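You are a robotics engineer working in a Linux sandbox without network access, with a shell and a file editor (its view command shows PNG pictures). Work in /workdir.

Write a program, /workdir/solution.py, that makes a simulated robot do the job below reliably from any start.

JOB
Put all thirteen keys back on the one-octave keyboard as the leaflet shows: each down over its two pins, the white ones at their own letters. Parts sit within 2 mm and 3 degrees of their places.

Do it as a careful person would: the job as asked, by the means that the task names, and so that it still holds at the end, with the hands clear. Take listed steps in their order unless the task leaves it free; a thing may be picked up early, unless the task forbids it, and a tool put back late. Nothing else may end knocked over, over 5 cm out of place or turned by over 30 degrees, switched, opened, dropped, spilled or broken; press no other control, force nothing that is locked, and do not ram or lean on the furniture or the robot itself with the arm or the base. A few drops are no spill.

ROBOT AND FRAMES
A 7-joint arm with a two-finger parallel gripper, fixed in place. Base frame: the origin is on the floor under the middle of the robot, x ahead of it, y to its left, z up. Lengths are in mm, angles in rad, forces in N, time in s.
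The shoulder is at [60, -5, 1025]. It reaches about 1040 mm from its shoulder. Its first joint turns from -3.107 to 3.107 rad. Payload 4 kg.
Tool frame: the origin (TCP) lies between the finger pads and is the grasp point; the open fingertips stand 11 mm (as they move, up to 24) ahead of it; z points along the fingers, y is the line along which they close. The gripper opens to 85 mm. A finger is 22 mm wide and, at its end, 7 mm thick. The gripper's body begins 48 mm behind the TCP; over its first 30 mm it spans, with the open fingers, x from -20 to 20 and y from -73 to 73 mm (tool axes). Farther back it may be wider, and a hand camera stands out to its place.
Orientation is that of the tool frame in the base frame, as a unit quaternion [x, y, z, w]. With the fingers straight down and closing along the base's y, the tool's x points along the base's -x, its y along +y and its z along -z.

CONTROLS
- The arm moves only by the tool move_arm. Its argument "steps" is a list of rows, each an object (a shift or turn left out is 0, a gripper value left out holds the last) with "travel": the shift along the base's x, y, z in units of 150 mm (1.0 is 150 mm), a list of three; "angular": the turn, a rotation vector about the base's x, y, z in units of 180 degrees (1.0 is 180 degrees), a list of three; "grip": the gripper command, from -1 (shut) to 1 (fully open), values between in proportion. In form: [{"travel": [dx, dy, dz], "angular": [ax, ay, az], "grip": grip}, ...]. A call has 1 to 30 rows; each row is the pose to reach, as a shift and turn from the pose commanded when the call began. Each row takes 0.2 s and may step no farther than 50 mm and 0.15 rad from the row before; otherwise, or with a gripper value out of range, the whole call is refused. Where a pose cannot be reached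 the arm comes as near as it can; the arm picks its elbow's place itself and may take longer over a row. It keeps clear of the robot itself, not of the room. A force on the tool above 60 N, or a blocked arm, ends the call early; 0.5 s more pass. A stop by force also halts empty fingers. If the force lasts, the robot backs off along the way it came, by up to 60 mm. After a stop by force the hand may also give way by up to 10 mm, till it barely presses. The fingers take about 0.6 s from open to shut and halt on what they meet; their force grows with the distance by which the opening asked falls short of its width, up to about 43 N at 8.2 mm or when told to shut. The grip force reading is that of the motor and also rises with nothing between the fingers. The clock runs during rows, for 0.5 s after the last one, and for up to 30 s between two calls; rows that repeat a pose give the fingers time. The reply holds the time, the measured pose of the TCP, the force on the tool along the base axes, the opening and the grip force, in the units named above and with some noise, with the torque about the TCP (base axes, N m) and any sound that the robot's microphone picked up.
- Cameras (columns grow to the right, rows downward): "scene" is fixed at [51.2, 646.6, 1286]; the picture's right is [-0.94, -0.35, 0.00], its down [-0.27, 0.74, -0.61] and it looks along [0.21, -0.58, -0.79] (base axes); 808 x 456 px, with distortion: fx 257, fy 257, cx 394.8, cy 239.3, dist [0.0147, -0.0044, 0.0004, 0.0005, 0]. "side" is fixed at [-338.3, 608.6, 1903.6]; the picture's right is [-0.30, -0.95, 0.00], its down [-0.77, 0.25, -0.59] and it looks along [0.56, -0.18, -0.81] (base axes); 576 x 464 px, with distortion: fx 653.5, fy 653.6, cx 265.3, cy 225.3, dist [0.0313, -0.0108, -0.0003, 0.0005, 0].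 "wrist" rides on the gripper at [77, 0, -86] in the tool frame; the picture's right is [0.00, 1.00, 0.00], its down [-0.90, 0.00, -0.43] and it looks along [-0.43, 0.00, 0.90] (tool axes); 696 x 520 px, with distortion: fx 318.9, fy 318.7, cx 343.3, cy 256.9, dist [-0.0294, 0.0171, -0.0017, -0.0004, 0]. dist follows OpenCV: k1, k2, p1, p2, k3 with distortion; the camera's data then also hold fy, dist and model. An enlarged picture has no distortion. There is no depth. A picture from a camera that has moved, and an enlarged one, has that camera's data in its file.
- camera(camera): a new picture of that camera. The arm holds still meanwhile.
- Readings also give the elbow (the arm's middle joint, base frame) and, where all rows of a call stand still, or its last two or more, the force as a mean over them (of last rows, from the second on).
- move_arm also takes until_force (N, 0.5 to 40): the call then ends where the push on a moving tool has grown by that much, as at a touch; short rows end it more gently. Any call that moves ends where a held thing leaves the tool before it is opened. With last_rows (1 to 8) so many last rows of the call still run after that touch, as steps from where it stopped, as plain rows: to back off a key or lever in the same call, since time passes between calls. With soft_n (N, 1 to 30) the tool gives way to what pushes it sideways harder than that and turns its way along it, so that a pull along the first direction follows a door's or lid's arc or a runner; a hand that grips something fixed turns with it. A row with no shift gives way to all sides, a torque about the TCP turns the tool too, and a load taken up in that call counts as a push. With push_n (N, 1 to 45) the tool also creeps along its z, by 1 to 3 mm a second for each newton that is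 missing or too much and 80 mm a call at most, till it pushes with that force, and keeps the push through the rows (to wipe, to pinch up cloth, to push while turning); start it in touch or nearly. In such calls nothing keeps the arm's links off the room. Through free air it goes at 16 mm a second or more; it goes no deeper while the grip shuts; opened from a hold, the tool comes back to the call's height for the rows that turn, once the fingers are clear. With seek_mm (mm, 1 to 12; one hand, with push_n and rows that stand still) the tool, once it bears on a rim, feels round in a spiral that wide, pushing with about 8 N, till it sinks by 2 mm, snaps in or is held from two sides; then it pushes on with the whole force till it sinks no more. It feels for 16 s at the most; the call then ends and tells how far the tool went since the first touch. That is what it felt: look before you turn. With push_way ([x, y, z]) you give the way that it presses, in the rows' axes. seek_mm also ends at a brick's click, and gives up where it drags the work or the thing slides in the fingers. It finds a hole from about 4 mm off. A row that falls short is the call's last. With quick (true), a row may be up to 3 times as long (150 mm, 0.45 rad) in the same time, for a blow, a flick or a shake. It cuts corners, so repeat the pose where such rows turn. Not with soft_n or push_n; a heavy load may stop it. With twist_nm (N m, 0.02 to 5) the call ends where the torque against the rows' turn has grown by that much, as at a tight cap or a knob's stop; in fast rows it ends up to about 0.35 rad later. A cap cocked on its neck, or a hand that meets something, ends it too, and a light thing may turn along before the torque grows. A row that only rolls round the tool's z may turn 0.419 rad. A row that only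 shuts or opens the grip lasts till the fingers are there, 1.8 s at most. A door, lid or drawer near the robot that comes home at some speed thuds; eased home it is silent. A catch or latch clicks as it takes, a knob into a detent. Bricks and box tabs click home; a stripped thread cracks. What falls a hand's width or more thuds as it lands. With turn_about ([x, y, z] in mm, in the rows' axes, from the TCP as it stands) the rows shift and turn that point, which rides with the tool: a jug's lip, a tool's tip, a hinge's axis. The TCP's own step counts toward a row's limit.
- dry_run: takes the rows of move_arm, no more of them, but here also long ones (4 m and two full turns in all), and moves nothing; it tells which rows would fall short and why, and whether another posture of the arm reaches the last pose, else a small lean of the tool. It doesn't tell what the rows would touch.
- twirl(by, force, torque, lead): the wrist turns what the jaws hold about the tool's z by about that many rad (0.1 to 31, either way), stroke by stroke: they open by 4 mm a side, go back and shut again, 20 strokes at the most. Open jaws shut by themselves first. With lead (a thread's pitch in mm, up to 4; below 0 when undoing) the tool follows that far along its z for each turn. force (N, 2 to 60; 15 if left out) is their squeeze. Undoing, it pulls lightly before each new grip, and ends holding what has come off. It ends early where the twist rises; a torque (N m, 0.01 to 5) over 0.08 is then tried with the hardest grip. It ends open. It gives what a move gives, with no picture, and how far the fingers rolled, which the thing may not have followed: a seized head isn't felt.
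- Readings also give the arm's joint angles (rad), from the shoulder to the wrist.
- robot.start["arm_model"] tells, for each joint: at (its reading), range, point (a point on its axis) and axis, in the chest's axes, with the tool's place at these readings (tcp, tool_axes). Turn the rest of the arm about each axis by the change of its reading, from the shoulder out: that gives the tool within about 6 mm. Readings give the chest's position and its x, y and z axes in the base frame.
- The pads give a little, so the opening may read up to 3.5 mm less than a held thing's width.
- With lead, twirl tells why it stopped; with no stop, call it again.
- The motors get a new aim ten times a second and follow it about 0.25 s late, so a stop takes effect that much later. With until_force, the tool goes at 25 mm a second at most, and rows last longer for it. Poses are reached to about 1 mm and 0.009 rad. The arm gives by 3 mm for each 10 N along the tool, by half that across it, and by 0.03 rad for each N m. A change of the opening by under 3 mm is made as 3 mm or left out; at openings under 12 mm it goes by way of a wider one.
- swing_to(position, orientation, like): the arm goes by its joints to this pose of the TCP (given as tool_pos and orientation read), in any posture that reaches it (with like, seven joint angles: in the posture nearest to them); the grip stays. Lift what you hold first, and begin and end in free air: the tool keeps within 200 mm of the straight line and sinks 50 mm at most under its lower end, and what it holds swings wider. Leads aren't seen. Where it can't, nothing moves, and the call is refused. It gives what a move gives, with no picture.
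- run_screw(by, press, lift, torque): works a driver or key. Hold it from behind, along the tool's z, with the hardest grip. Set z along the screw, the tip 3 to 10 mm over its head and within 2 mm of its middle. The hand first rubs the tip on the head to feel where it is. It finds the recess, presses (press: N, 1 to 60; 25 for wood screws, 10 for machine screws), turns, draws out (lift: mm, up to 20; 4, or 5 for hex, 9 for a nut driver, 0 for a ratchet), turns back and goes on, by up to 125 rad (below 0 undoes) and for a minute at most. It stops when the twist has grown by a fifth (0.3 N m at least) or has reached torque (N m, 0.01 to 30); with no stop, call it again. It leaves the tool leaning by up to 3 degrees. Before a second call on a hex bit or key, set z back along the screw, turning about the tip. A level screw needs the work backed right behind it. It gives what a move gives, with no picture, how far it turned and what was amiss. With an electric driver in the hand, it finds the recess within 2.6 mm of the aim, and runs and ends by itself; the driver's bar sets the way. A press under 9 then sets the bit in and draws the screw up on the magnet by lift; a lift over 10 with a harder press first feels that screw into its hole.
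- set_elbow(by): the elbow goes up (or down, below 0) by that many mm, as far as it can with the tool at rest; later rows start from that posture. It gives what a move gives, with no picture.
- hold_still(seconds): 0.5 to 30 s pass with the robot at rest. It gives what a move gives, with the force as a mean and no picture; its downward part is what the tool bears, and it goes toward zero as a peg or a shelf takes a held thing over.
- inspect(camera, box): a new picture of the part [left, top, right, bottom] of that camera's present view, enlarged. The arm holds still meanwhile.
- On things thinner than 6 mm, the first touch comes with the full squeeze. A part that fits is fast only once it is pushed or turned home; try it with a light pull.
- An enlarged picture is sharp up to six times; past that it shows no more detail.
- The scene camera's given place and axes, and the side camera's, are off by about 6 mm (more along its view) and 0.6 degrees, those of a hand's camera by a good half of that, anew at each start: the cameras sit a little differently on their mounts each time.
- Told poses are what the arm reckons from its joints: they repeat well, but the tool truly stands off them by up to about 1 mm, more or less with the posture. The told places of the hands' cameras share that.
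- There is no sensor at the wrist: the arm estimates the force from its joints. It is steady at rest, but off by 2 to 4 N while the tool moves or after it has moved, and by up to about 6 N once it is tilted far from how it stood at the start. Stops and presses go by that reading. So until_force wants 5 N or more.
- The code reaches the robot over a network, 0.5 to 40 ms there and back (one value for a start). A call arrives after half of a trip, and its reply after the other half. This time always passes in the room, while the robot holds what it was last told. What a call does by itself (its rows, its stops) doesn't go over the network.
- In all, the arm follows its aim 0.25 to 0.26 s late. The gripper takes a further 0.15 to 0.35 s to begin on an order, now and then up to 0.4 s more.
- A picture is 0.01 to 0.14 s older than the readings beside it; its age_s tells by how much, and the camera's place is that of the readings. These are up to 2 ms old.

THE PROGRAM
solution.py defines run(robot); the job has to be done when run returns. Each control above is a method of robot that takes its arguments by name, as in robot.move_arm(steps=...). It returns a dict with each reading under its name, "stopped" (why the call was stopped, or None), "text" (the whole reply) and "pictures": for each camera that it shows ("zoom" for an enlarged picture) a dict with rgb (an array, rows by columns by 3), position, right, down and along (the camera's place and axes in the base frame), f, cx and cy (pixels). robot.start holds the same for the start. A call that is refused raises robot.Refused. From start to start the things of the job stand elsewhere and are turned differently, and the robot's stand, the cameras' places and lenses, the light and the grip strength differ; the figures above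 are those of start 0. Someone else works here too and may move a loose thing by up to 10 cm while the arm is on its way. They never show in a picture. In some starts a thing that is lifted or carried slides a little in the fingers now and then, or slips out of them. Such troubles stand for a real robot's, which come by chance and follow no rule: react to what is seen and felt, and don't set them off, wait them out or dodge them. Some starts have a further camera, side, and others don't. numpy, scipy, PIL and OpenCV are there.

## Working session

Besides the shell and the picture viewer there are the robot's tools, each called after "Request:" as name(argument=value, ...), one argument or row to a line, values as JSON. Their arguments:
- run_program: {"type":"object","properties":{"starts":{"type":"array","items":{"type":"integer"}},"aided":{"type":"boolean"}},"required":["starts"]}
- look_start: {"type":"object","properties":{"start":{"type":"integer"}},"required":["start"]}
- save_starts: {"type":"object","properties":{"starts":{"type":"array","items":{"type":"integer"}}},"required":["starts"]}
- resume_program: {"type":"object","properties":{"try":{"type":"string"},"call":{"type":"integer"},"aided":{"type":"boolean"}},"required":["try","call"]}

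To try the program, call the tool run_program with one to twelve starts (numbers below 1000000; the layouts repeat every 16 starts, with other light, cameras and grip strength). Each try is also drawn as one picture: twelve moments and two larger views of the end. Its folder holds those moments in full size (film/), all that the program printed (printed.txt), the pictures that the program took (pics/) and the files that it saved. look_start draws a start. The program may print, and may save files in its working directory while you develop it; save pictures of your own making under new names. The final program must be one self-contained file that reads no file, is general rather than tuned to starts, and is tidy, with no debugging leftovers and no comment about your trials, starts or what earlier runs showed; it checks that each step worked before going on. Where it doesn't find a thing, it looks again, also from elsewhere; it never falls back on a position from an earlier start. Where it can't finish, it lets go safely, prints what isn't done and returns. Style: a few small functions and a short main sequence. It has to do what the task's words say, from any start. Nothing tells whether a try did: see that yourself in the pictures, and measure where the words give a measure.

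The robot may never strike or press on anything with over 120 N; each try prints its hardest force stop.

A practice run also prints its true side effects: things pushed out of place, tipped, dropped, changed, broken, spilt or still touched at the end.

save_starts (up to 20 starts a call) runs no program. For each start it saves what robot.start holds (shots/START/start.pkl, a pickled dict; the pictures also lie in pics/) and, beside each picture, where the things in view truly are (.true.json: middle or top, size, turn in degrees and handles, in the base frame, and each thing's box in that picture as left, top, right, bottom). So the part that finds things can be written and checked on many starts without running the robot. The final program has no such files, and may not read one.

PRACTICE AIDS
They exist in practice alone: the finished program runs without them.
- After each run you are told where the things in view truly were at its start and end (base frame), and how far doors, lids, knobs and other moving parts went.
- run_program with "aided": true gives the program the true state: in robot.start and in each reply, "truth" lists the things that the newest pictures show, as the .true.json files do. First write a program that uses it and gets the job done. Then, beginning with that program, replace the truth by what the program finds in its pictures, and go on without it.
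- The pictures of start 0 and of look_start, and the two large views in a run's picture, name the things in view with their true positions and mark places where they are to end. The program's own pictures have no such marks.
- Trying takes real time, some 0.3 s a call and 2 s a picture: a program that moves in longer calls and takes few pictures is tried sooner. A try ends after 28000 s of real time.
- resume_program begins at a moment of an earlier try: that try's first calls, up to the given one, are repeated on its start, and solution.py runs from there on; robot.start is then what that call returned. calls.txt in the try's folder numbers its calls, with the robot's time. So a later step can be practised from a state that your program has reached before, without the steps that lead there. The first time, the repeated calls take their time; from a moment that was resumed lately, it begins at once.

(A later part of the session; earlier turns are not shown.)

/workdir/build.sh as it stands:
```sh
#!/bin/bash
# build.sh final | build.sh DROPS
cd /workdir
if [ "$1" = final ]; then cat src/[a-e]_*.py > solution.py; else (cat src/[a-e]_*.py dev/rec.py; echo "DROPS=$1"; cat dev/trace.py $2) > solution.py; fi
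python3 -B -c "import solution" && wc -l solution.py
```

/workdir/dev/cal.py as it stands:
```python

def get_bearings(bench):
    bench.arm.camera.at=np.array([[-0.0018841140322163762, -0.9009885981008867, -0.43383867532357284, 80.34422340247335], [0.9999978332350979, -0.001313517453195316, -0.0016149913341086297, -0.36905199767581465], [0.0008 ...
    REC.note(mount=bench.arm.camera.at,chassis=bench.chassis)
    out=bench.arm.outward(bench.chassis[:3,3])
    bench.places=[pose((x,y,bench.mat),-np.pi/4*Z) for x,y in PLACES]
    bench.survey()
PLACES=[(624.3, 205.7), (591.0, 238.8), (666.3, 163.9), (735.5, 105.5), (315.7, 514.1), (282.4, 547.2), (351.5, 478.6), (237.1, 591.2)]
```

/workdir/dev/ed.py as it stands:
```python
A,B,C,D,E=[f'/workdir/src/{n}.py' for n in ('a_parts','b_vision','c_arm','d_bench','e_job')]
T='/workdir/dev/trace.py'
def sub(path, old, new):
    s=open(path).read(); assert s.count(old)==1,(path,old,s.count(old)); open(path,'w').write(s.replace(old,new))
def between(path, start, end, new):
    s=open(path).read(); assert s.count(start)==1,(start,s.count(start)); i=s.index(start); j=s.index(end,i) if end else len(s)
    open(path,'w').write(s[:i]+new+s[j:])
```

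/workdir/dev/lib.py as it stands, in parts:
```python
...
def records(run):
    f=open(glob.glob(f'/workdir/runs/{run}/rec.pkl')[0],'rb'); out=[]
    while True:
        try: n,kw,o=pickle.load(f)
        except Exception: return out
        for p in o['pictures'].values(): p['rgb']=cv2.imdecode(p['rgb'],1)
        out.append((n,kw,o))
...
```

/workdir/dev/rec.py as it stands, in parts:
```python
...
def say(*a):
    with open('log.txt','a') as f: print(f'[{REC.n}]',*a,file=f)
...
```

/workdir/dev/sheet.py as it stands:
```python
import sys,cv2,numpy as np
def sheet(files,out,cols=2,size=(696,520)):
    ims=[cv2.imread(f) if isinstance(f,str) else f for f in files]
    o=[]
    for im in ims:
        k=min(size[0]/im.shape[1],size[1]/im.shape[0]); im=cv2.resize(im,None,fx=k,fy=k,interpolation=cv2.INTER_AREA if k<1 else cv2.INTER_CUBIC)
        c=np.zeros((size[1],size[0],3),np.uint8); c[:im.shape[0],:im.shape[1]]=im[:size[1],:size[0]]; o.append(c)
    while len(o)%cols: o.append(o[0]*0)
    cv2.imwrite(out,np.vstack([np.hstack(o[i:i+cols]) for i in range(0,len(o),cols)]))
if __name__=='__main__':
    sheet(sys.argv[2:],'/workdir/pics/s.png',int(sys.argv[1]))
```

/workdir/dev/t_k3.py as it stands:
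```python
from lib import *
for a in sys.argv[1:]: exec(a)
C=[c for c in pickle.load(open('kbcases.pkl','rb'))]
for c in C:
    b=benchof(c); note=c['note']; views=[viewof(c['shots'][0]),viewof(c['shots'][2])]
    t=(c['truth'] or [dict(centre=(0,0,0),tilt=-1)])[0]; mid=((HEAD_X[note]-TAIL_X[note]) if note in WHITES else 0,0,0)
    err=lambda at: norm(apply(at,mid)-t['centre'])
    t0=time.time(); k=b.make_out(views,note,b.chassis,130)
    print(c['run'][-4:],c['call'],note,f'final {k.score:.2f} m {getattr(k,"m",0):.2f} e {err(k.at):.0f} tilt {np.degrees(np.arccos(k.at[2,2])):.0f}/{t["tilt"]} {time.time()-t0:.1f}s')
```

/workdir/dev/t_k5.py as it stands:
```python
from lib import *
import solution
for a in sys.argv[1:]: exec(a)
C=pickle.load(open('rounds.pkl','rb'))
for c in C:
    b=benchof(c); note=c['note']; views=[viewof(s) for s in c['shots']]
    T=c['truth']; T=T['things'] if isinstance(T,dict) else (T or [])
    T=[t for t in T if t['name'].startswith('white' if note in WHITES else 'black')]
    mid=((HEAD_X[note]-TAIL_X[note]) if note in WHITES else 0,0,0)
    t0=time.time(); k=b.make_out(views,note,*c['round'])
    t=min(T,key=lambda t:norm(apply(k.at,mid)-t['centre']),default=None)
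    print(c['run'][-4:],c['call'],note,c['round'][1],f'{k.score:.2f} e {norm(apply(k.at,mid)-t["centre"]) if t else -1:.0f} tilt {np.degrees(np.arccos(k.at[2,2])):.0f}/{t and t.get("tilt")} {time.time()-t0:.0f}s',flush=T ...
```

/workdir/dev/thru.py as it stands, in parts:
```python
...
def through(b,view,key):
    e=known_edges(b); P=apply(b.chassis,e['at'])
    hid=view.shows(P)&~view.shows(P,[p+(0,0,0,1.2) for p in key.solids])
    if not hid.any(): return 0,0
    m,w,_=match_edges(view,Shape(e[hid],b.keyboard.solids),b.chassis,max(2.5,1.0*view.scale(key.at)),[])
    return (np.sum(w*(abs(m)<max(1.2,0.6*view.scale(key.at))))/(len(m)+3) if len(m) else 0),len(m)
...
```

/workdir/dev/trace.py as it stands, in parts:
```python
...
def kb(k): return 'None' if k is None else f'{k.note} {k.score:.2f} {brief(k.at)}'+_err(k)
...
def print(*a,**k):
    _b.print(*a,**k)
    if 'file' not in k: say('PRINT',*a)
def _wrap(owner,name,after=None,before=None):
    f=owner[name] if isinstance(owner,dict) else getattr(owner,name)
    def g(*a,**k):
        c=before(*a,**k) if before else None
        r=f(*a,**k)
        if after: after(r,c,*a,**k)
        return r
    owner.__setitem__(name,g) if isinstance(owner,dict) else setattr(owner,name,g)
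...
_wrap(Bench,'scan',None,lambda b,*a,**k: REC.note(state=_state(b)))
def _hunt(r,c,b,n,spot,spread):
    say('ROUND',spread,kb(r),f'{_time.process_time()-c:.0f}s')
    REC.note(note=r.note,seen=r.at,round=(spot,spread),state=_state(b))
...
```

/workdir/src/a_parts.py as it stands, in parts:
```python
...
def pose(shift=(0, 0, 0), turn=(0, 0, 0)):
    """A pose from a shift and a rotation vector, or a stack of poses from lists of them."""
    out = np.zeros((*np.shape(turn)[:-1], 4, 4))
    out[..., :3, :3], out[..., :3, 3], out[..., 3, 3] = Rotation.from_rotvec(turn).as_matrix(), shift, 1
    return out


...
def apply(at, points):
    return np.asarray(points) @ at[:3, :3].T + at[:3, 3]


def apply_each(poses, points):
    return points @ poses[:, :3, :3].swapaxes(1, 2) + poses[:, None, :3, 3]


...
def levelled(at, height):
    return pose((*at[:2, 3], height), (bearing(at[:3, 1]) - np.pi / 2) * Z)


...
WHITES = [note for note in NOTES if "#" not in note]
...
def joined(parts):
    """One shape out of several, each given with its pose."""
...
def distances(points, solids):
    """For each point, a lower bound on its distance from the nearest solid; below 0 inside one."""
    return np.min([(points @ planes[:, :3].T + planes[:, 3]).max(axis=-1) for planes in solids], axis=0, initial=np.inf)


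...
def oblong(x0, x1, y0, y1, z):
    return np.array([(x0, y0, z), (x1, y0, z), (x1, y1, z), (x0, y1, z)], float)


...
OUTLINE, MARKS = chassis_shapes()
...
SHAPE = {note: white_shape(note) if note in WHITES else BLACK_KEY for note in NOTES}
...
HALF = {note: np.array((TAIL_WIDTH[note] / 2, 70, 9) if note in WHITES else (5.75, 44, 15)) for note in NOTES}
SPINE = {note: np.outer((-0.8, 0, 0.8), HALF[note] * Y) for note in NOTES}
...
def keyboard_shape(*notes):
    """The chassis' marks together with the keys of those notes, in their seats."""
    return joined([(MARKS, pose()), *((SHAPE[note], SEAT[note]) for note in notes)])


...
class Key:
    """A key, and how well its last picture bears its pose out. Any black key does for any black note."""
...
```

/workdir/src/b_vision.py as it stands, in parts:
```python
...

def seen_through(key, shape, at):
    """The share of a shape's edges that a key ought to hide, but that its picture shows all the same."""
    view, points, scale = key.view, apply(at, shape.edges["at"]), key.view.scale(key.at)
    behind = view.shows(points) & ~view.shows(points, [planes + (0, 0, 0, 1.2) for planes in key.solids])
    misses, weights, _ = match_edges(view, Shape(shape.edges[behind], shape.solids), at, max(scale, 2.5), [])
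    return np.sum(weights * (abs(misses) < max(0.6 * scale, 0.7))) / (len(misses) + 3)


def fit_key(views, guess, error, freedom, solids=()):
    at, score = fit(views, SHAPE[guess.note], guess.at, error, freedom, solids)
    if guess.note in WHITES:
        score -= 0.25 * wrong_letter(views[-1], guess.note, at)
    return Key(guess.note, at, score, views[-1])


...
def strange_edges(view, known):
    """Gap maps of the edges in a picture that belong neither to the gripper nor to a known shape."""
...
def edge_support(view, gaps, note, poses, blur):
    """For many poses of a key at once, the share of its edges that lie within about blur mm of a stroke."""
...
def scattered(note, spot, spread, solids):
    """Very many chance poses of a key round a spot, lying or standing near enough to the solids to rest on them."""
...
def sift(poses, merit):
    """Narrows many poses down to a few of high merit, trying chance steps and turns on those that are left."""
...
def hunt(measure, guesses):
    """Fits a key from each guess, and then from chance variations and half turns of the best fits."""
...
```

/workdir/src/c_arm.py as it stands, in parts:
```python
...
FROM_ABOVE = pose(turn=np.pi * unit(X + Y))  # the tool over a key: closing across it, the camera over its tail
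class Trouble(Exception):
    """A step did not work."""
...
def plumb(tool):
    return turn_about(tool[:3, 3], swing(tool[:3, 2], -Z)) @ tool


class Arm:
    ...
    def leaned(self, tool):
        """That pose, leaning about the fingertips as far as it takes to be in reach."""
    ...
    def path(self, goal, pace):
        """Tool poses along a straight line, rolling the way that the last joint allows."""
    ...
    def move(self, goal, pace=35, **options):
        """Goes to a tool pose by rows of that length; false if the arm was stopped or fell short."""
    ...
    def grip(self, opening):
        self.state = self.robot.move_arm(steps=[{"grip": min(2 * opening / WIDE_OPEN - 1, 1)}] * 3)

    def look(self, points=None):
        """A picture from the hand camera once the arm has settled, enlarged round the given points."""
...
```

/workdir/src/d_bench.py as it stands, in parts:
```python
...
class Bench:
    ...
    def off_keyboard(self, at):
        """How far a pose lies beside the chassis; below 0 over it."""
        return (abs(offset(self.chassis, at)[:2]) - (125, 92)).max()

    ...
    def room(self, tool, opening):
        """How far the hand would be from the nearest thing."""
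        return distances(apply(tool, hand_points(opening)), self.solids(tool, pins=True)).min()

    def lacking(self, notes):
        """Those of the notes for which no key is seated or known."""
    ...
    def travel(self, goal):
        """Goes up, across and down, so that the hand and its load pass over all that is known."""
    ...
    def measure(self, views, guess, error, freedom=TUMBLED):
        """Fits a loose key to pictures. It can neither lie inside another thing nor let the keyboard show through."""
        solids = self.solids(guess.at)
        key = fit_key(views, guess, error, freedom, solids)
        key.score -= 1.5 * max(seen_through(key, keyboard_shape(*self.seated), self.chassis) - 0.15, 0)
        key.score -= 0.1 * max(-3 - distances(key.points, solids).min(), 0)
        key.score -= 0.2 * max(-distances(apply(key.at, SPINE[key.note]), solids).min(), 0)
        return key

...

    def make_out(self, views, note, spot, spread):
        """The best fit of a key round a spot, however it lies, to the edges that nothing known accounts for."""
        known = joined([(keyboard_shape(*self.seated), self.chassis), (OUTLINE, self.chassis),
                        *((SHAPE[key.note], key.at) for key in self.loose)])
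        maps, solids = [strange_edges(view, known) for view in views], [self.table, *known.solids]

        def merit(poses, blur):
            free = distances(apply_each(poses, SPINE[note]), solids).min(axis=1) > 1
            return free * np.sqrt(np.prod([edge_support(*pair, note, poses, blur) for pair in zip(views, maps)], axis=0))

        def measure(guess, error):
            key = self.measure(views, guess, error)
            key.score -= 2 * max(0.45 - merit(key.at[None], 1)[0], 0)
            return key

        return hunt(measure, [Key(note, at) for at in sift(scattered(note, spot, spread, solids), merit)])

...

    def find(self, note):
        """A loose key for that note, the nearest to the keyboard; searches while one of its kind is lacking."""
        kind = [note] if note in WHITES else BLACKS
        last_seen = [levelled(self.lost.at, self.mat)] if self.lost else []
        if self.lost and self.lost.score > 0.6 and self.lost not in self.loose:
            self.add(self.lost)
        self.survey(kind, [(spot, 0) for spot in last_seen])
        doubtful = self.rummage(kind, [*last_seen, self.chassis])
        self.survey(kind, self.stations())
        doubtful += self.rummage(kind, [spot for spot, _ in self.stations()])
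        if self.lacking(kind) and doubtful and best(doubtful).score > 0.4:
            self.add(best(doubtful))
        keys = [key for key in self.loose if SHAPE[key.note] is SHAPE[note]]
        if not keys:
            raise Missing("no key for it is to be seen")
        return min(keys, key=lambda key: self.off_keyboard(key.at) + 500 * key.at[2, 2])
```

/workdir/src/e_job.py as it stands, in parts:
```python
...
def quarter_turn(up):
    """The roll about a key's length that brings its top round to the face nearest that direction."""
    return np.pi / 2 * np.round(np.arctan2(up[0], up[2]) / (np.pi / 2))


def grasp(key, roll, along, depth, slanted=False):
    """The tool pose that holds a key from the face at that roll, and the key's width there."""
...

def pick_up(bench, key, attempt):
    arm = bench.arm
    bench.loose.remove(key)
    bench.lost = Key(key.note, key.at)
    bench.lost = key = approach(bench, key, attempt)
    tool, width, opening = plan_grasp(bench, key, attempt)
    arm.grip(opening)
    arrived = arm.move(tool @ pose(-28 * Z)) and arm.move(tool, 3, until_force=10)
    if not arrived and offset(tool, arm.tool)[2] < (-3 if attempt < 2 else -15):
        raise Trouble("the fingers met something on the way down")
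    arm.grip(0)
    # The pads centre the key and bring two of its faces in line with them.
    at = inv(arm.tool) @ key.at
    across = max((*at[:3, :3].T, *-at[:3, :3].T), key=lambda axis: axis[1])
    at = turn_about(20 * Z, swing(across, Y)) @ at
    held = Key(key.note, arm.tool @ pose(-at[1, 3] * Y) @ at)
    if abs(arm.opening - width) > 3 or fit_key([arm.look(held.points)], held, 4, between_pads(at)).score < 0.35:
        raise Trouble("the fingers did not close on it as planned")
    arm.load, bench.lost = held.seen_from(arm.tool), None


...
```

```bash
cd /workdir/dev; sed -i 's/^import solution/import lib/' t_k5.py; (timeout 560 python3 t_k3.py "import lib; lib.seen_through=lambda *a:0" > /tmp/k3b.txt 2>&1; timeout 300 python3 t_k3.py > /tmp/k3a.txt 2>&1 ) & timeout 560 python3 t_k5.py "lib.seen_through=lambda *a:0" > /tmp/k5b.txt 2>&1; wait; paste /tmp/k5a.txt <(cut -d' ' -f5- /tmp/k5b.txt) | cut -c1-130; paste /tmp/k3a.txt <(cut -d' ' -f4- /tmp/k3b.txt)
```

```text
7020 95 D 130 0.68 e 0 tilt 179/180 8s	0.68 e 0 tilt 179/180 8s
7020 101 D 25 0.73 e 0 tilt 180/180 8s	0.73 e 0 tilt 180/180 8s
7020 144 D 130 0.79 e 1 tilt 175/175 8s	0.79 e 1 tilt 175/175 7s
7020 150 D 25 0.81 e 1 tilt 175/175 7s	0.81 e 1 tilt 175/175 8s
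7020 262 E 130 0.88 e 0 tilt 62/61 7s	0.88 e 0 tilt 62/61 7s
7020 268 E 25 0.79 e 1 tilt 63/61 8s	0.93 e 1 tilt 63/61 7s
7020 451 E 130 0.18 e 237 tilt 98/0 7s	0.18 e 237 tilt 98/0 7s
7020 461 E 130 0.26 e 80 tilt 49/0 7s	0.26 e 80 tilt 49/0 7s
7020 471 E 25 -0.12 e 95 tilt 111/0 7s	-0.12 e 95 tilt 111/0 8s
7020 481 E 130 0.54 e 2 tilt 90/90 7s	0.54 e 2 tilt 90/90 8s
7020 491 E 25 0.64 e 1 tilt 90/90 7s	0.64 e 1 tilt 90/90 8s
7020 678 high C 130 0.92 e 1 tilt 0/0 8s	130 0.92 e 1 tilt 0/0 8s
7020 684 high C 25 0.93 e 0 tilt 0/0 8s	25 0.93 e 0 tilt 0/0 8s
7020 749 C# 130 0.82 e 1 tilt 0/0 7s	0.82 e 1 tilt 0/0 7s
7020 755 C# 25 0.82 e 0 tilt 1/0 7s	0.82 e 0 tilt 1/0 7s
7037 77 C 130 0.82 e 1 tilt 91/90 7s	0.82 e 1 tilt 91/90 7s
7037 83 C 25 0.84 e 1 tilt 90/90 7s	0.84 e 1 tilt 90/90 7s
7037 227 E 130 0.83 e 1 tilt 7/8 8s	0.83 e 1 tilt 7/8 8s
7037 233 E 25 0.90 e 1 tilt 8/8 8s	0.90 e 1 tilt 8/8 8s
7037 302 G 130 0.81 e 1 tilt 1/0 9s	0.81 e 1 tilt 1/0 8s
7037 308 G 25 0.79 e 1 tilt 0/0 8s	0.79 e 1 tilt 0/0 8s
7037 354 A 130 0.82 e 1 tilt 52/51 8s	0.82 e 1 tilt 52/51 8s
7037 360 A 25 0.86 e 0 tilt 51/51 8s	0.86 e 0 tilt 51/51 8s
7037 509 high C 130 0.85 e 1 tilt 0/0 8s	130 0.85 e 1 tilt 0/0 8s
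7037 515 high C 25 0.85 e 0 tilt 0/0 8s	25 0.85 e 0 tilt 0/0 7s
7037 589 C# 130 0.67 e 1 tilt 0/0 7s	0.82 e 1 tilt 0/0 7s
7037 595 C# 25 0.69 e 1 tilt 0/0 7s	0.82 e 1 tilt 0/0 7s
7071 103 D 130 0.80 e 1 tilt 89/90 8s	0.80 e 1 tilt 89/90 8s
7071 109 D 25 0.81 e 1 tilt 90/90 8s	0.81 e 1 tilt 90/90 8s
7071 270 G 130 0.57 e 1 tilt 1/0 8s	0.58 e 1 tilt 1/0 8s
7071 276 G 25 0.78 e 1 tilt 0/0 8s	0.78 e 1 tilt 0/0 8s
7071 368 high C 130 0.74 e 1 tilt 90/90 8s	130 0.74 e 1 tilt 90/90 8s
7071 374 high C 25 0.80 e 1 tilt 90/90 8s	25 0.80 e 1 tilt 90/90 7s
7071 488 C# 130 0.64 e 1 tilt 90/90 7s	0.64 e 1 tilt 90/90 7s
7071 494 C# 25 0.86 e 1 tilt 90/90 7s	0.86 e 1 tilt 90/90 7s
7071 631 C# 130 0.26 e 279 tilt 107/0 6s	0.26 e 279 tilt 107/0 6s
7071 637 C# 130 -0.01 e 111 tilt 150/0 7s	-0.01 e 111 tilt 150/0 7s
7071 704 C# 130 0.76 e 1 tilt 1/0 7s	0.76 e 1 tilt 1/0 7s
7071 710 C# 25 0.80 e 1 tilt 0/0 7s	0.83 e 1 tilt 0/0 7s
7071 782 C# 130 0.82 e 1 tilt 9/9 7s	0.82 e 1 tilt 9/9 7s
7071 788 C# 25 0.88 e 1 tilt 9/9 8s	0.88 e 1 tilt 9/9 7s
7088 94 D 130 0.77 e 0 tilt 1/0 8s	0.77 e 0 tilt 1/0 8s
7088 100 D 25 0.85 e 1 tilt 0/0 9s	0.85 e 1 tilt 0/0 8s
7088 194 G 130 0.80 e 1 tilt 1/0 8s	0.80 e 1 tilt 1/0 8s
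7088 200 G 25 0.83 e 1 tilt 0/0 8s	0.83 e 1 tilt 0/0 8s
7088 381 C# 130 0.62 e 1 tilt 90/90 8s	0.69 e 1 tilt 90/90 7s
7088 387 C# 25 0.73 e 1 tilt 91/90 8s	0.77 e 1 tilt 91/90 7s
7088 506 C# 130 0.63 e 1 tilt 2/0 8s	0.62 e 1 tilt 0/0 7s
7088 512 C# 25 0.64 e 1 tilt 1/0 8s	0.87 e 1 tilt 1/0 7s
7105 144 E 130 0.65 e 1 tilt 89/90 8s	0.65 e 1 tilt 89/90 8s
7105 150 E 25 0.78 e 1 tilt 90/90 8s	0.78 e 1 tilt 90/90 8s
7105 314 G 130 0.68 e 1 tilt 0/0 9s	0.68 e 1 tilt 0/0 8s
7105 320 G 25 0.74 e 1 tilt 0/0 9s	0.74 e 1 tilt 0/0 8s
7122 317 high C 130 0.81 e 1 tilt 0/0 8s	130 0.81 e 1 tilt 0/0 7s
7122 323 high C 25 0.85 e 1 tilt 0/0 9s	25 0.85 e 1 tilt 0/0 7s
7122 541 C# 130 0.60 e 1 tilt 1/0 8s	0.60 e 1 tilt 1/0 7s
7122 547 C# 25 0.57 e 1 tilt 0/0 8s	0.78 e 1 tilt 0/0 6s
7122 553 C# 130 0.71 e 1 tilt 0/0 8s	0.71 e 1 tilt 0/0 7s
7122 559 C# 25 0.48 e 1 tilt 0/0 8s	0.75 e 1 tilt 0/0 7s
7122 634 C# 130 0.44 e 232 tilt 49/0 7s	0.44 e 232 tilt 49/0 6s
7122 640 C# 25 0.28 e 266 tilt 178/0 7s	0.28 e 266 tilt 178/0 6s
7122 646 C# 130 0.14 e 373 tilt 88/0 7s	0.14 e 373 tilt 88/0 6s
7122 652 C# 130 0.44 e 209 tilt 50/0 8s	0.44 e 209 tilt 50/0 6s
7122 658 C# 25 0.12 e 248 tilt 168/0 7s	0.12 e 248 tilt 168/0 6s
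7122 664 C# 130 0.42 e 170 tilt 164/0 7s	0.42 e 170 tilt 164/0 6s
7122 670 C# 130 0.07 e 413 tilt 163/0 7s	0.07 e 413 tilt 163/0 6s
7122 676 C# 130 0.74 e 1 tilt 1/0 8s	0.74 e 1 tilt 1/0 8s
7122 682 C# 25 0.42 e 1 tilt 0/0 8s	0.76 e 1 tilt 0/0 8s
7122 688 C# 130 0.49 e 186 tilt 59/0 7s	0.49 e 186 tilt 59/0 7s
7122 694 C# 25 -0.12 e 203 tilt 166/0 7s	-0.12 e 203 tilt 166/0 6s
7122 700 C# 130 0.50 e 104 tilt 167/0 7s	0.50 e 104 tilt 167/0 7s
7122 706 C# 25 0.31 e 180 tilt 62/0 7s	0.31 e 180 tilt 62/0 7s
7122 712 C# 130 -0.25 e 116 tilt 107/0 7s	-0.15 e 104 tilt 92/0 7s
	0.20 e 374 tilt 127/0 6s
	0.76 e 1 tilt 27/24 7s
	0.75 e 11 tilt 156/24 7s
	0.79 e 1 tilt 179/180 7s
t122 45 C# final 0.92 m 0.00 e 0 tilt 8/8 7.2s	final 0.92 m 0.00 e 0 tilt 8/8 6.5s
t122 62 C# final 0.87 m 0.00 e 1 tilt 90/90 7.3s	final 0.87 m 0.00 e 1 tilt 90/90 6.4s
t122 178 C# final 0.02 m 0.00 e 979 tilt 44/-1 7.2s	final -0.07 m 0.00 e 983 tilt 53/-1 6.1s
t122 217 D# final 0.85 m 0.00 e 0 tilt 21/21 8.3s	final 0.85 m 0.00 e 0 tilt 21/21 7.0s
t122 234 D# final 0.62 m 0.00 e 1 tilt 1/0 8.1s	final 0.85 m 0.00 e 1 tilt 1/0 7.1s
t122 270 F# final 0.89 m 0.00 e 1 tilt 1/0 7.8s	final 0.89 m 0.00 e 1 tilt 1/0 6.8s
t122 287 F# final 0.83 m 0.00 e 2 tilt 92/90 8.0s	final 0.83 m 0.00 e 2 tilt 92/90 6.7s
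7003 326 E final -0.30 m 0.00 e 928 tilt 122/-1 6.5s	final 0.32 m 0.00 e 974 tilt 87/-1 6.9s
7003 744 E final -0.01 m 0.00 e 984 tilt 90/-1 7.4s	final -0.01 m 0.00 e 984 tilt 90/-1 6.8s
7020 226 G final 0.84 m 0.00 e 1 tilt 1/0 8.6s	final 0.84 m 0.00 e 1 tilt 1/0 8.1s
7020 802 G# final 0.82 m 0.00 e 1 tilt 54/54 7.8s	final 0.82 m 0.00 e 1 tilt 54/54 7.1s
7020 1116 C final 0.46 m 0.00 e 2 tilt 0/0 8.3s	final 0.46 m 0.00 e 2 tilt 0/0 8.4s
7020 1175 G final 0.85 m 0.00 e 1 tilt 0/0 8.8s	final 0.85 m 0.00 e 1 tilt 0/0 8.6s
7037 137 E final 0.82 m 0.00 e 1 tilt 42/42 7.7s	final 0.82 m 0.00 e 1 tilt 42/42 7.7s
7037 297 A final 0.93 m 0.00 e 0 tilt 0/0 8.8s	final 0.93 m 0.00 e 0 tilt 0/0 8.7s
7037 932 A final 0.84 m 0.00 e 1 tilt 0/0 9.1s	final 0.84 m 0.00 e 1 tilt 0/0 8.0s
7037 1628 D# final 0.23 m 0.00 e 978 tilt 174/-1 7.4s	final 0.33 m 0.00 e 994 tilt 157/-1 6.5s
7037 1744 A# final 0.95 m 0.00 e 1 tilt 1/0 8.6s	final 0.95 m 0.00 e 1 tilt 1/0 7.1s
7037 1827 A final 0.96 m 0.00 e 1 tilt 0/0 9.3s	final 0.96 m 0.00 e 1 tilt 0/0 8.1s
7037 2666 C# final -0.23 m 0.00 e 994 tilt 9/-1 8.1s	final 0.27 m 0.00 e 961 tilt 108/-1 7.1s
7054 371 high C final 0.94 m 0.00 e 0 tilt 0/0 8.6s	C final 0.94 m 0.00 e 0 tilt 0/0 7.5s
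```

```bash
cd /workdir; mkdir -p old/v6; cp src/* old/v6/; cat > /tmp/e.py <<'EOF'
exec(open('/workdir/dev/ed.py').read())
between(B,'def seen_through(','def fit_key(','')
sub(D,'''        """Fits a loose key to pictures. It can neither lie inside another thing nor let the keyboard show through."""''','''        """Fits a loose key to pictures, marking a fit down that lies inside another thing."""''')
sub(D,'''        key.score -= 1.5 * max(seen_through(key, keyboard_shape(*self.seated), self.chassis) - 0.15, 0)\n''','')
between(D,'    def make_out(','    def find(self','''    def make_out(self, views, guess, spread):
        """The best fit of a key round a guess, however it lies, to the edges that nothing known accounts for."""
        known = joined([(keyboard_shape(*self.seated), self.chassis), (OUTLINE, self.chassis),
                        *((SHAPE[key.note], key.at) for key in self.loose)])
        note, maps, solids = guess.note, [strange_edges(view, known) for view in views], [self.table, *known.solids]

        def merit(poses, blur):
            free = distances(apply_each(poses, SPINE[note]), solids).min(axis=1) > 1
            return free * np.sqrt(np.prod([edge_support(*pair, note, poses, blur) for pair in zip(views, maps)], axis=0))

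        def measure(start, error):
            key = self.measure(views, start, error)
            key.score -= 2 * max(0.45 - merit(key.at[None], 1)[0], 0)
            return key

        poses = sift(scattered(note, levelled(guess.at, self.mat), spread, solids), merit)
        return hunt(measure, [Key(note, at) for at in (*poses, guess.at)])

    def look_round(self, guess, spread):
        """Looks from both sides for a key that lies so near to a guess."""
        spot, views = levelled(guess.at, self.mat), []
        for x in (-85, 85):
            self.travel(spot @ pose((x, -10, 175)) @ FROM_ABOVE)
            views.append(self.arm.look(apply(spot, oblong(-1, 1, -1, 1, 0.3) * (spread + HALF[guess.note][1]))))
        return self.make_out(views, guess, spread)

    def rummage(self, notes, spots):
        """Searches round one spot after another for lacking keys of one kind; returns those that stay doubtful."""
        doubtful = []
        for spot in spots:
            if self.lacking(notes):
                with suppress(Trouble):
                    key = self.look_round(Key(notes[0], spot), 130)
                    if key.score > 0.25:
                        key = self.look_round(key, 25)
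                    (self.add if key.score > 0.58 else doubtful.append)(key)
        return doubtful

''')
sub(E,'''def pick_up(bench, key, attempt):''','''def drag_clear(bench, key):
    """Draws a key that leaves no room for a finger to its freer side, with the fingertips on its top."""
    arm = bench.arm
    tool = plumb(grasp(key, quarter_turn(key.at[2, :3]), -16 * (key.note in WHITES), 0)[0])
    things = bench.solids(key.at)[1:]
    way = max(tool[:3, 1], -tool[:3, 1], key=lambda way: distances(key.points + 10 * way, things).min())
    bench.travel(pose(35 * Z + 3 * way) @ tool)
    arm.grip(0)
    arm.move(arm.leaned(pose(-5 * Z + 3 * way) @ tool), 2, until_force=6)
    arm.move(pose(18 * way) @ arm.aim, 3, until_force=20)
    arm.move(pose(20 * Z) @ arm.aim)
    bench.lost = Key(key.note, pose(18 * way) @ key.at)


def pick_up(bench, key, attempt):''')
sub(E,'''        raise Trouble("the fingers met something on the way down")
''','''        if bench.room(tool, opening) < 0.5 and bench.off_keyboard(key.at) > 0 and not key.stands:
            drag_clear(bench, key)
        raise Trouble("the fingers met something on the way down")
''')
sub(E,'(-3 if attempt < 2 else -15)','(-15 if attempt % 3 == 2 else -3)')
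sub(T,'def _hunt(r,c,b,n,spot,spread):','def _hunt(r,c,b,g,spread):\n    spot=g.at')
EOF
python3 /tmp/e.py; python3 dev/odd.py '026*7122' | cut -c1-100 | head -30; grep -n "" runs/026_start7122/calls.txt | sed -n '195,215p' | cut -c1-120; cat dev/mkresume.py; cat dev/resume_blacks.py | head -20
```

```text
== 026_start7122
[102] # move_arm ["stopped in row 11: the force on the tool changed by a
[102] PRINT E: the fingers met something on the way down
[108] PRINT E: it is no longer where it was seen
[217] INJECT B 0.43
[231] # move_arm ["stopped in row 10: the force on the tool changed by a
[231] PRINT B: the fingers met something on the way down
[240] # move_arm ["stopped in row 10: the force on the tool changed by a
[241] PRINT B: the fingers did not close on it as planned
[250] # move_arm ["stopped in row 10: the force on the tool changed by a
[251] PRINT B: the fingers did not close on it as planned
[260] # move_arm ["stopped in row 9: the force on the tool changed by as
[261] PRINT B: the fingers did not close on it as planned
[270] # move_arm ["stopped in row 9: the force on the tool changed by as
[271] PRINT B: the fingers did not close on it as planned
[280] # move_arm ["stopped in row 9: the force on the tool changed by as
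[281] PRINT B: the fingers did not close on it as planned
[290] # move_arm ["stopped in row 10: the force on the tool changed by a
[291] PRINT B: the fingers did not close on it as planned
[304] INJECT high C 0.44
[317] ROUND 130 high C 0.81 [551.6 351. 781.8] y-44.1 p0.4 r-0.2 err 1 8s
[323] ROUND 25 high C 0.85 [551.5 350.9 780.5] y-44.0 p-0.1 r-0.2 err 1 8s
[352] # move_arm ["stopped in row 10: the force on the tool changed by a
[352] PRINT B: the fingers met something on the way down
[361] # move_arm ["stopped in row 10: the force on the tool changed by a
[361] PRINT B: the fingers met something on the way down
[370] # move_arm ["stopped in row 10: the force on the tool changed by a
[371] PRINT B: the fingers did not close on it as planned
[380] # move_arm ["stopped in row 10: the force on the tool changed by a
[381] PRINT B: the fingers did not close on it as planned
195:195 245.6 s move_arm
196:196 246.6 s hold_still
197:197 246.6 s inspect
198:198 246.7 s inspect
199:199 248.6 s move_arm
200:200 251.5 s move_arm
201:201 253.2 s move_arm
202:202 254.9 s move_arm
203:203 256.9 s move_arm
204:204 258.4 s move_arm
205:205 259.4 s hold_still
206:206 259.4 s inspect
207:207 259.5 s inspect
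208:208 261.9 s move_arm
209:209 262.9 s hold_still
210:210 263.0 s inspect
211:211 265.4 s move_arm
212:212 266.3 s move_arm
213:213 269.0 s move_arm
214:214 270.5 s move_arm
215:215 271.6 s hold_still
import pickle,sys
f=open(f'/workdir/runs/{sys.argv[1]}/rec.pkl','rb')
while True:
    n,kw,o=pickle.load(f)
    if n=='note' and 'mount' in kw: break
open('cal.py','w').write(f'''
def get_bearings(bench):
    bench.arm.camera.at=np.array({kw['mount'].tolist()}); bench.chassis=np.array({kw['chassis'].tolist()})
    REC.note(mount=bench.arm.camera.at,chassis=bench.chassis)
    out=bench.arm.outward(bench.chassis[:3,3])
    bench.places=[pose((x,y,bench.mat),-np.pi/4*Z) for x,y in PLACES]
    bench.survey()
''')
import re
P=[tuple(map(float,re.search(r'\[ *([\d.-]+) +([\d.-]+)',l[l.index('add'):]).groups())) for l in open(f'/workdir/runs/{sys.argv[1]}/log.txt') if ' add ' in l and '#' not in l][:8]
open('cal.py','a').write(f'PLACES={P}\n')

# resumed with the white keys seated
MAXDROPS=2; TMIN=.65
_init=Bench.__init__
def _i(self,arm): _init(self,arm); self.seated=list(WHITES)
Bench.__init__=_i
_pb=put_back
def put_back(bench,note):
    if note not in bench.seated: _pb(bench,note)
_run2=run
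def run(robot):
    s=robot.move_arm(steps=[{'travel':[-.05*i,-.05*i,.1*i]} for i in range(1,11)])
    robot.start['pictures']={**robot.camera(camera='wrist')['pictures'],**robot.camera(camera='scene')['pictures']}
    robot.start.update({k:s[k] for k in ('tool_pos','orientation','joint angles')})
    _run2(robot)
```

```bash
cd /workdir; cat >> dev/trace.py <<'EOF'
_wrap(G,'drag_clear',lambda r,c,b,k: say('DRAG',kb(k),'->',kb(b.lost)))
EOF
./build.sh 0.4
```

```text
1359 solution.py
```

Request:
run_program(
  starts=[7122],
  aided=true,
)

```text
start 7122: the program ran to its end; ended at 2059 s after 1447 calls; force stops 0; side effects: none; picture: runs/027_start7122/film.png
truly, at the start (base frame, mm): keyboard chassis middle [495.0, 453.0, 764.0], turned -45.0 degrees; white key middle [593.0, 238.0, 755.0], turned -45.0 degrees; white key middle [280.0, 550.0, 755.0], turned -45.0 degrees; white key middle [666.0, 164.0, 755.0], turned -45.0 degrees; white key middle [181.0, 718.0, 752.0], turned 23.0 degrees; white key middle [317.0, 513.0, 755.0], turned -45.0 degrees; white key middle [629.0, 201.0, 755.0], turned -45.0 degrees; white key middle [243.0, 587.0, 755.0], turned -45.0 degrees; white key middle [556.0, 274.0, 755.0], turned -45.0 degrees; black key middle [337.0, 704.0, 761.0], turned -45.0 degrees; black key middle [379.0, 662.0, 761.0], turned -45.0 degrees; black key middle [421.0, 619.0, 761.0], turned -45.0 degrees; black key middle [672.0, 368.0, 761.0], turned -45.0 degrees; black key middle [718.0, 322.0, 761.0], turned -45.0 degrees
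truly, at the end (base frame, mm): keyboard chassis middle [495.0, 453.0, 764.0], turned -45.0 degrees; white key middle [424.0, 499.0, 775.0], turned -45.0 degrees; white key middle [441.0, 482.0, 775.0], turned -45.0 degrees; white key middle [458.0, 465.0, 775.0], turned -45.0 degrees; white key middle [474.0, 449.0, 775.0], turned -45.0 degrees; white key middle [491.0, 432.0, 775.0], turned -45.0 degrees; white key middle [507.0, 416.0, 775.0], turned -45.0 degrees; white key middle [524.0, 398.0, 775.0], turned -45.0 degrees; white key middle [550.0, 307.0, 755.0], turned -45.0 degrees; black key middle [536.0, 423.0, 781.0], turned -45.0 degrees; black key middle [499.0, 461.0, 781.0], turned -45.0 degrees; black key middle [449.0, 510.0, 781.0], turned -45.0 degrees; black key middle [469.0, 490.0, 781.0], turned -45.0 degrees; black key middle [518.0, 442.0, 781.0], turned -45.0 degrees; work mat middle [482.0, 440.0, 743.0], turned -45.0 degrees; leaflet middle [656.0, 669.0, 873.0], turned -49.0 degrees
C: injected drop
E: injected drop
F: injected drop
B: injected drop
high C: the fingers did not close on it as planned
high C: it is no longer where it was seen
high C: the fingers did not close on it as planned
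high C: the fingers met something on the way down
high C: the fingers met something on the way down
high C: the fingers did not close on it as planned
high C: the fingers met something on the way down
high C: the fingers met something on the way down
high C: the fingers met something on the way down
high C: the fingers met something on the way down
high C: the fingers did not close on it as planned
high C: the fingers met something on the way down
high C: the fingers met something on the way down
high C: the fingers did not close on it as planned
high C: the fingers met something on the way down
high C: the fingers met something on the way down
D#: injected drop
G#: injected drop
A#: injected drop
high C: the fingers met something on the way down
high C: the fingers met something on the way down
high C: the fingers did not close on it as planned
high C: the fingers met something on the way down
high C: the fingers met something on the way down
high C: the fingers did not close on it as planned
high C: the fingers met something on the way down
high C: the fingers met something on the way down
high C: the fingers met something on the way down
high C: the fingers met something on the way down
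high C: the fingers did not close on it as planned
high C: the fingers met something on the way down
high C: the fingers met something on the way down
high C: the fingers did not close on it as planned
high C: the fingers met something on the way down
high C: the fingers met something on the way down
Not done: high C
```

```bash
cd /workdir; python3 dev/odd.py '027*' | cut -c1-150 | grep -v '# move' | head -48; grep -n "DRAG" runs/027*/log.txt | cut -c1-200 | head -3
```

```text
== 027_start7122
[61] INJECT C 0.43
[74] ROUND 130 C 0.86 [531.3 340.6 781.1] y-48.3 p-0.1 r-0.0 err 1 7s
[80] ROUND 25 C 0.92 [531.3 340.5 781.2] y-48.5 p0.0 r0.2 err 1 8s
[136] INJECT E 0.14
[149] ROUND 130 E 0.83 [654. 189.9 755.2] y-43.0 p0.1 r0.3 err 1 8s
[155] ROUND 25 E 0.91 [653.8 189.4 754.9] y-43.1 p0.2 r0.1 err 1 8s
[188] INJECT F 0.11
[201] ROUND 130 F 0.84 [193.6 682. 753.3] y36.2 p-4.1 r179.8 err 1 8s
[207] ROUND 25 F 0.80 [194. 682.2 753.8] y36.3 p-4.3 r179.2 err 0 7s
[228] SETDOWN F [412.6 343.7 755.8] y57.1 p-0.2 r-179.9 err 1 
[251] SETDOWN F [400.2 349.9 816.1] y-175.8 p89.6 r43.3 err 0 
[274] SETDOWN F [392.4 362.9 755.8] y50.1 p0.1 r0.2 err 1 
[354] INJECT B 1
[367] ROUND 130 B 0.70 [548.5 391.7 782.2] y-56.1 p8.0 r90.6 err 0 10s
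[373] ROUND 25 B 0.81 [548.4 391.4 782.2] y-56.1 p8.0 r90.3 err 0 9s
[387] held B True 0.77 [-2.28 3.19 -0.11 0.06 -0.03 -2.26]
[393] SETDOWN B [215.9 551.4 755.4] y84.8 p-0.9 r89.8 err 5 
[416] SETDOWN B [277.8 580.8 817.5] y139.6 p89.5 r-112.8 err 2 
[441] SETDOWN B [621.6 137.9 755.4] y165.2 p-0.0 r-0.1 err 1 
[473] PRINT high C: the fingers did not close on it as planned
[479] PRINT high C: it is no longer where it was seen
[493] PRINT high C: the fingers did not close on it as planned
[509] DRAG high C 0.97 [549.5 307.4 755.2] y-44.8 p-0.0 r-0.0 err 1 -> high C 0.00 [562.3 294.7 755.
[509] PRINT high C: the fingers met something on the way down
[528] DRAG high C 0.97 [549.2 307.4 755.2] y-44.9 p-0.0 r-0.0 err 1 -> high C 0.00 [561.9 294.7 755.
[528] PRINT high C: the fingers met something on the way down
[542] PRINT high C: the fingers did not close on it as planned
[557] DRAG high C 0.97 [549.2 307.1 755.2] y-44.9 p-0.0 r-0.0 err 0 -> high C 0.00 [562. 294.4 755.2
[557] PRINT high C: the fingers met something on the way down
[577] DRAG high C 0.97 [549.3 307.4 755.1] y-44.9 p-0.0 r-0.0 err 1 -> high C 0.00 [562.1 294.7 755.
[577] PRINT high C: the fingers met something on the way down
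[597] DRAG high C 0.97 [549.3 307.4 755.1] y-45.0 p-0.0 r-0.0 err 1 -> high C 0.00 [562.1 294.7 755.
[597] PRINT high C: the fingers met something on the way down
[617] DRAG high C 0.97 [549.4 307.7 755. ] y-45.0 p0.0 r-0.0 err 1 -> high C 0.00 [562.1 294.9 755. 
[617] PRINT high C: the fingers met something on the way down
[631] PRINT high C: the fingers did not close on it as planned
[647] DRAG high C 0.97 [549.5 307.5 755.1] y-44.9 p0.0 r-0.0 err 1 -> high C 0.00 [562.2 294.8 755.1
[647] PRINT high C: the fingers met something on the way down
[667] DRAG high C 0.97 [549.4 307.5 755.1] y-45.0 p-0.0 r-0.0 err 1 -> high C 0.00 [562.1 294.7 755.
[667] PRINT high C: the fingers met something on the way down
[681] PRINT high C: the fingers did not close on it as planned
[696] DRAG high C 0.97 [549.5 307.4 755.2] y-44.9 p-0.0 r-0.0 err 1 -> high C 0.00 [562.3 294.7 755.
[696] PRINT high C: the fingers met something on the way down
[716] DRAG high C 0.97 [549.4 307.5 755.1] y-45.0 p0.0 r-0.0 err 1 -> high C 0.00 [562.2 294.8 755.1
[716] PRINT high C: the fingers met something on the way down
[752] INJECT D# 0.92
[766] ROUND 130 C# 0.82 [502.4 484.6 799.6] y-45.2 p0.1 r0.1 err 1 7s
185:[509] DRAG high C 0.97 [549.5 307.4 755.2] yaw -44.8 pitch -0.0 roll -0.0 err 1 -> high C 0.00 [562.3 294.7 755.2] yaw -44.8 pitch -0.0 roll -0.0 err 18
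193:[528] DRAG high C 0.97 [549.2 307.4 755.2] yaw -44.9 pitch -0.0 roll -0.0 err 1 -> high C 0.00 [561.9 294.7 755.2] yaw -44.9 pitch -0.0 roll -0.0 err 18
206:[557] DRAG high C 0.97 [549.2 307.1 755.2] yaw -44.9 pitch -0.0 roll -0.0 err 0 -> high C 0.00 [562.  294.4 755.2] yaw -44.9 pitch -0.0 roll -0.0 err 18
```

View /workdir/runs/027_start7122/film.png

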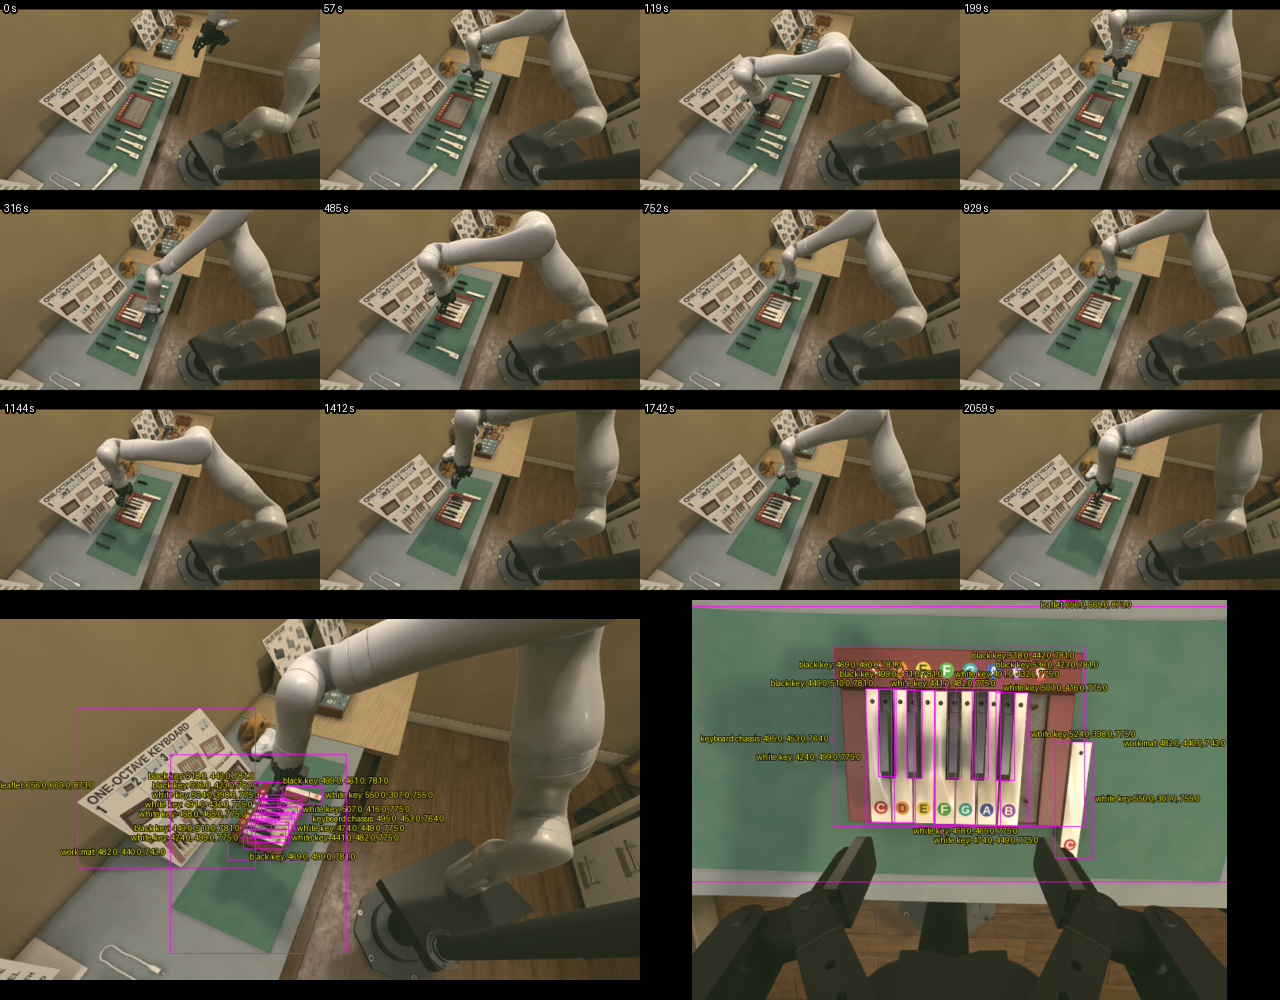

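```bash
cd /workdir; awk -F'[][]' '$2>=455 && $2<=512' runs/027*/log.txt | cut -c1-170; cd dev; cat > /tmp/q.py <<'EOF'
import sys; sys.path.insert(0,'/workdir/dev')
from lib import *
i=-1
for n,kw,o in records(sys.argv[1]):
    if n=='note': continue
    i+=1
    if int(sys.argv[2])<=i<=int(sys.argv[3]):
        if 'tool_pos' in o: print(i,n,len(kw.get('steps',[])),np.array(o['tool_pos']),np.array(o['ft_force']),o['gripper_width'],str(o['stopped'])[:30])
        else:
            T=o.get('truth') or []; T=T['things'] if isinstance(T,dict) else T
            print(i,n,[(np.array(t['centre']),t.get('tilt')) for t in T if 'key ' in t['name']+' ' and t['centre'][2]<760])
EOF
python3 /tmp/q.py '027*' 462 510 | cut -c1-150
```

```text
[456]  chassis True 0.86 [ 0.21 -0.06  0.    0.    0.   -0.05]
[457] held B True 1.0 [-0.04  0.46  0.1   0.16 -0.01 -0.04]
[459]  let go [527.6 395.2 775.6] yaw -44.9 pitch 0.1 roll -0.1
[465]  chassis True 0.77 [-0.02 -0.11  0.    0.    0.   -0.  ]
[466] placed B True True 0.82 [0.21 0.09 0.83 0.17 0.02 0.06]
[469]   recognise 8 high C 0.97 [555.5 274.9 755.3] yaw -44.9 pitch 0.0 roll 0.0 err 1
[469] hover high C 0.96 [555.4 274.8 755.2] yaw -44.9 pitch -0.0 roll 0.0 err 1
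[473] PRINT high C: the fingers did not close on it as planned
[476] add high C 0.96 [555.4 274.8 755.2] yaw -44.9 pitch -0.0 roll 0.0 err 33
[479]   recognise 8 F 0.14 [544.4 282.5 754.1] yaw -47.6 pitch 0.6 roll 2.8 err 28
[479] PRINT high C: it is no longer where it was seen
[486]   recognise 2 high C 0.92 [549.5 307.3 754.9] yaw -44.9 pitch -0.2 roll -0.5 err 1
[486] add high C 0.92 [549.5 307.3 754.9] yaw -44.9 pitch -0.2 roll -0.5 err 1
[489]   recognise 8 high C 0.97 [549.2 307.7 755.2] yaw -45.0 pitch -0.0 roll -0.1 err 1
[489] hover high C 0.97 [549.1 307.7 755.2] yaw -45.0 pitch -0.0 roll -0.0 err 1
[492]    # move_arm ["stopped in row 9: the force on the tool changed by as much as was asked; the commanded pose now lies on the row's line, as far along as the tool got
[493] PRINT high C: the fingers did not close on it as planned
[496] add high C 0.97 [549.1 307.7 755.2] yaw -45.0 pitch -0.0 roll -0.0 err 1
[499]   recognise 8 high C 0.97 [549.6 307.4 755.3] yaw -44.8 pitch 0.0 roll -0.1 err 1
[499] hover high C 0.97 [549.5 307.4 755.2] yaw -44.8 pitch -0.0 roll -0.0 err 1
[502]    # move_arm ["stopped in row 9: the force on the tool changed by as much as was asked; the commanded pose now lies on the row's line, as far along as the tool got
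[507]    # move_arm ["stopped in row 21: the force on the tool changed by as much as was asked; the commanded pose now lies on the row's line, as far along as the tool go
[509] DRAG high C 0.97 [549.5 307.4 755.2] yaw -44.8 pitch -0.0 roll -0.0 err 1 -> high C 0.00 [562.3 294.7 755.2] yaw -44.8 pitch -0.0 roll -0.0 err 18
[509] PRINT high C: the fingers met something on the way down
462 move_arm 3 [544.5 412.2 842.4] [ 2.1  2.8 -0.3] 85.3 None
463 move_arm 5 [441.9 492.3 885.8] [0.6 2.7 0.6] 85.3 None
464 hold_still 0 [442.2 492.  885.7] [0.7 2.8 0.4] 85.3 None
465 inspect [(array([556., 274., 755.]), 0)]
466 inspect [(array([556., 274., 755.]), 0)]
467 move_arm 9 [566.7 286.1 830.6] [1.5 3.2 0. ] 85.3 None
468 hold_still 0 [566.8 286.2 830.8] [1.5 3.1 0. ] 85.3 None
469 inspect [(array([556., 274., 755.]), 0)]
470 move_arm 3 [566.7 285.9 830.9] [1.  2.4 1. ] 35.9 None
471 move_arm 2 [567.1 286.  809.6] [0.7 1.4 0.3] 35.9 None
472 move_arm 11 [567.1 286.3 786.5] [-1.3  2.1  7.6] 36.4 None
473 move_arm 3 [566.6 286.3 781.2] [ 1.6  3.3 -0.5] 0.0 None
474 move_arm 3 [566.6 286.3 781.2] [1.2 3.4 0.2] 3.9 None
475 move_arm 6 [566.9 286.  827.2] [1.8 1.8 0.5] 3.9 None
476 move_arm 3 [566.6 285.8 826.7] [2.  1.6 0.5] 85.3 None
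477 move_arm 2 [572.1 291.7 831.5] [3.1 2.5 0.5] 85.3 None
478 hold_still 0 [572.  291.5 831.3] [3.1 2.3 0.3] 85.3 None
479 inspect [(array([549., 307., 755.]), 0)]
480 move_arm 3 [572.  291.5 831.4] [3.1 2.2 0.4] 85.3 None
481 move_arm 6 [572.3 291.4 876.2] [ 0.3  1.  -0.9] 85.3 None
482 move_arm 3 [572.4 291.3 875.9] [ 0.3  1.  -0.8] 85.3 None
483 move_arm 6 [503.3 246.2 996. ] [ 0.   1.1 -0.4] 85.3 None
484 hold_still 0 [503.4 246.3 995.5] [ 0.1  1.2 -0.3] 85.3 None
485 inspect [(array([549., 307., 755.]), 0)]
486 inspect [(array([549., 307., 755.]), 0)]
487 move_arm 7 [545.8 305.1 832.1] [ 1.9  1.4 -0.9] 85.3 None
488 hold_still 0 [545.9 305.2 833. ] [ 1.8  1.6 -1.5] 85.3 None
489 inspect [(array([549., 307., 755.]), 0)]
490 move_arm 3 [545.9 305.2 833.1] [ 1.7  1.6 -1.6] 28.3 None
491 move_arm 2 [546.6 304.9 810.4] [0.4 3.1 0.6] 28.3 None
492 move_arm 11 [546.5 303.9 795.5] [0.5 2.3 1.4] 28.3 stopped in row 9: the force on
493 move_arm 3 [546.8 305.  795.4] [ 0.5  2.8 -0.5] 0.0 None
494 move_arm 3 [546.8 305.  795.4] [ 0.4  2.8 -0.4] 3.9 None
495 move_arm 6 [547.  304.1 840.1] [1.  1.1 0.5] 3.9 None
496 move_arm 3 [546.1 304.6 840.4] [1.4 1.5 0.2] 85.3 None
497 move_arm 2 [546.2 306.  833. ] [0.4 1.9 0. ] 85.3 None
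498 hold_still 0 [546.3 305.9 832.9] [0.5 1.9 0.1] 85.3 None
499 inspect [(array([549., 307., 755.]), 0)]
500 move_arm 3 [546.3 305.9 833. ] [ 0.6  1.8 -0.1] 28.9 None
501 move_arm 2 [546.7 305.1 811.1] [ 1.1  2.8 -0.3] 28.9 None
502 move_arm 11 [546.3 304.3 795.6] [ 1.2  0.7 -1.1] 28.9 stopped in row 9: the force on
503 move_arm 2 [547.  305.1 827.3] [ 1.4  1.7 -1. ] 28.9 None
504 move_arm 2 [551.4 305.4 826.7] [ 1.4  1.8 -0.2] 28.9 None
505 move_arm 2 [552.1 305.6 822.7] [ 0.6  1.1 -0.3] 28.9 None
506 move_arm 3 [551.4 304.8 822.7] [-0.1  1.4  0. ] 0.0 None
507 move_arm 21 [551.3 305.  787.8] [-0.5  3.   1.3] 0.0 stopped in row 21: the force o
508 move_arm 8 [564.7 291.9 787.8] [0.8 1.9 0.9] 0.0 None
509 move_arm 2 [564.1 291.8 807.5] [ 0.7  0.3 -0.8] 0.0 None
510 move_arm 3 [564.3 291.8 807.7] [ 1.7  1.3 -0.4] 3.9 None
```

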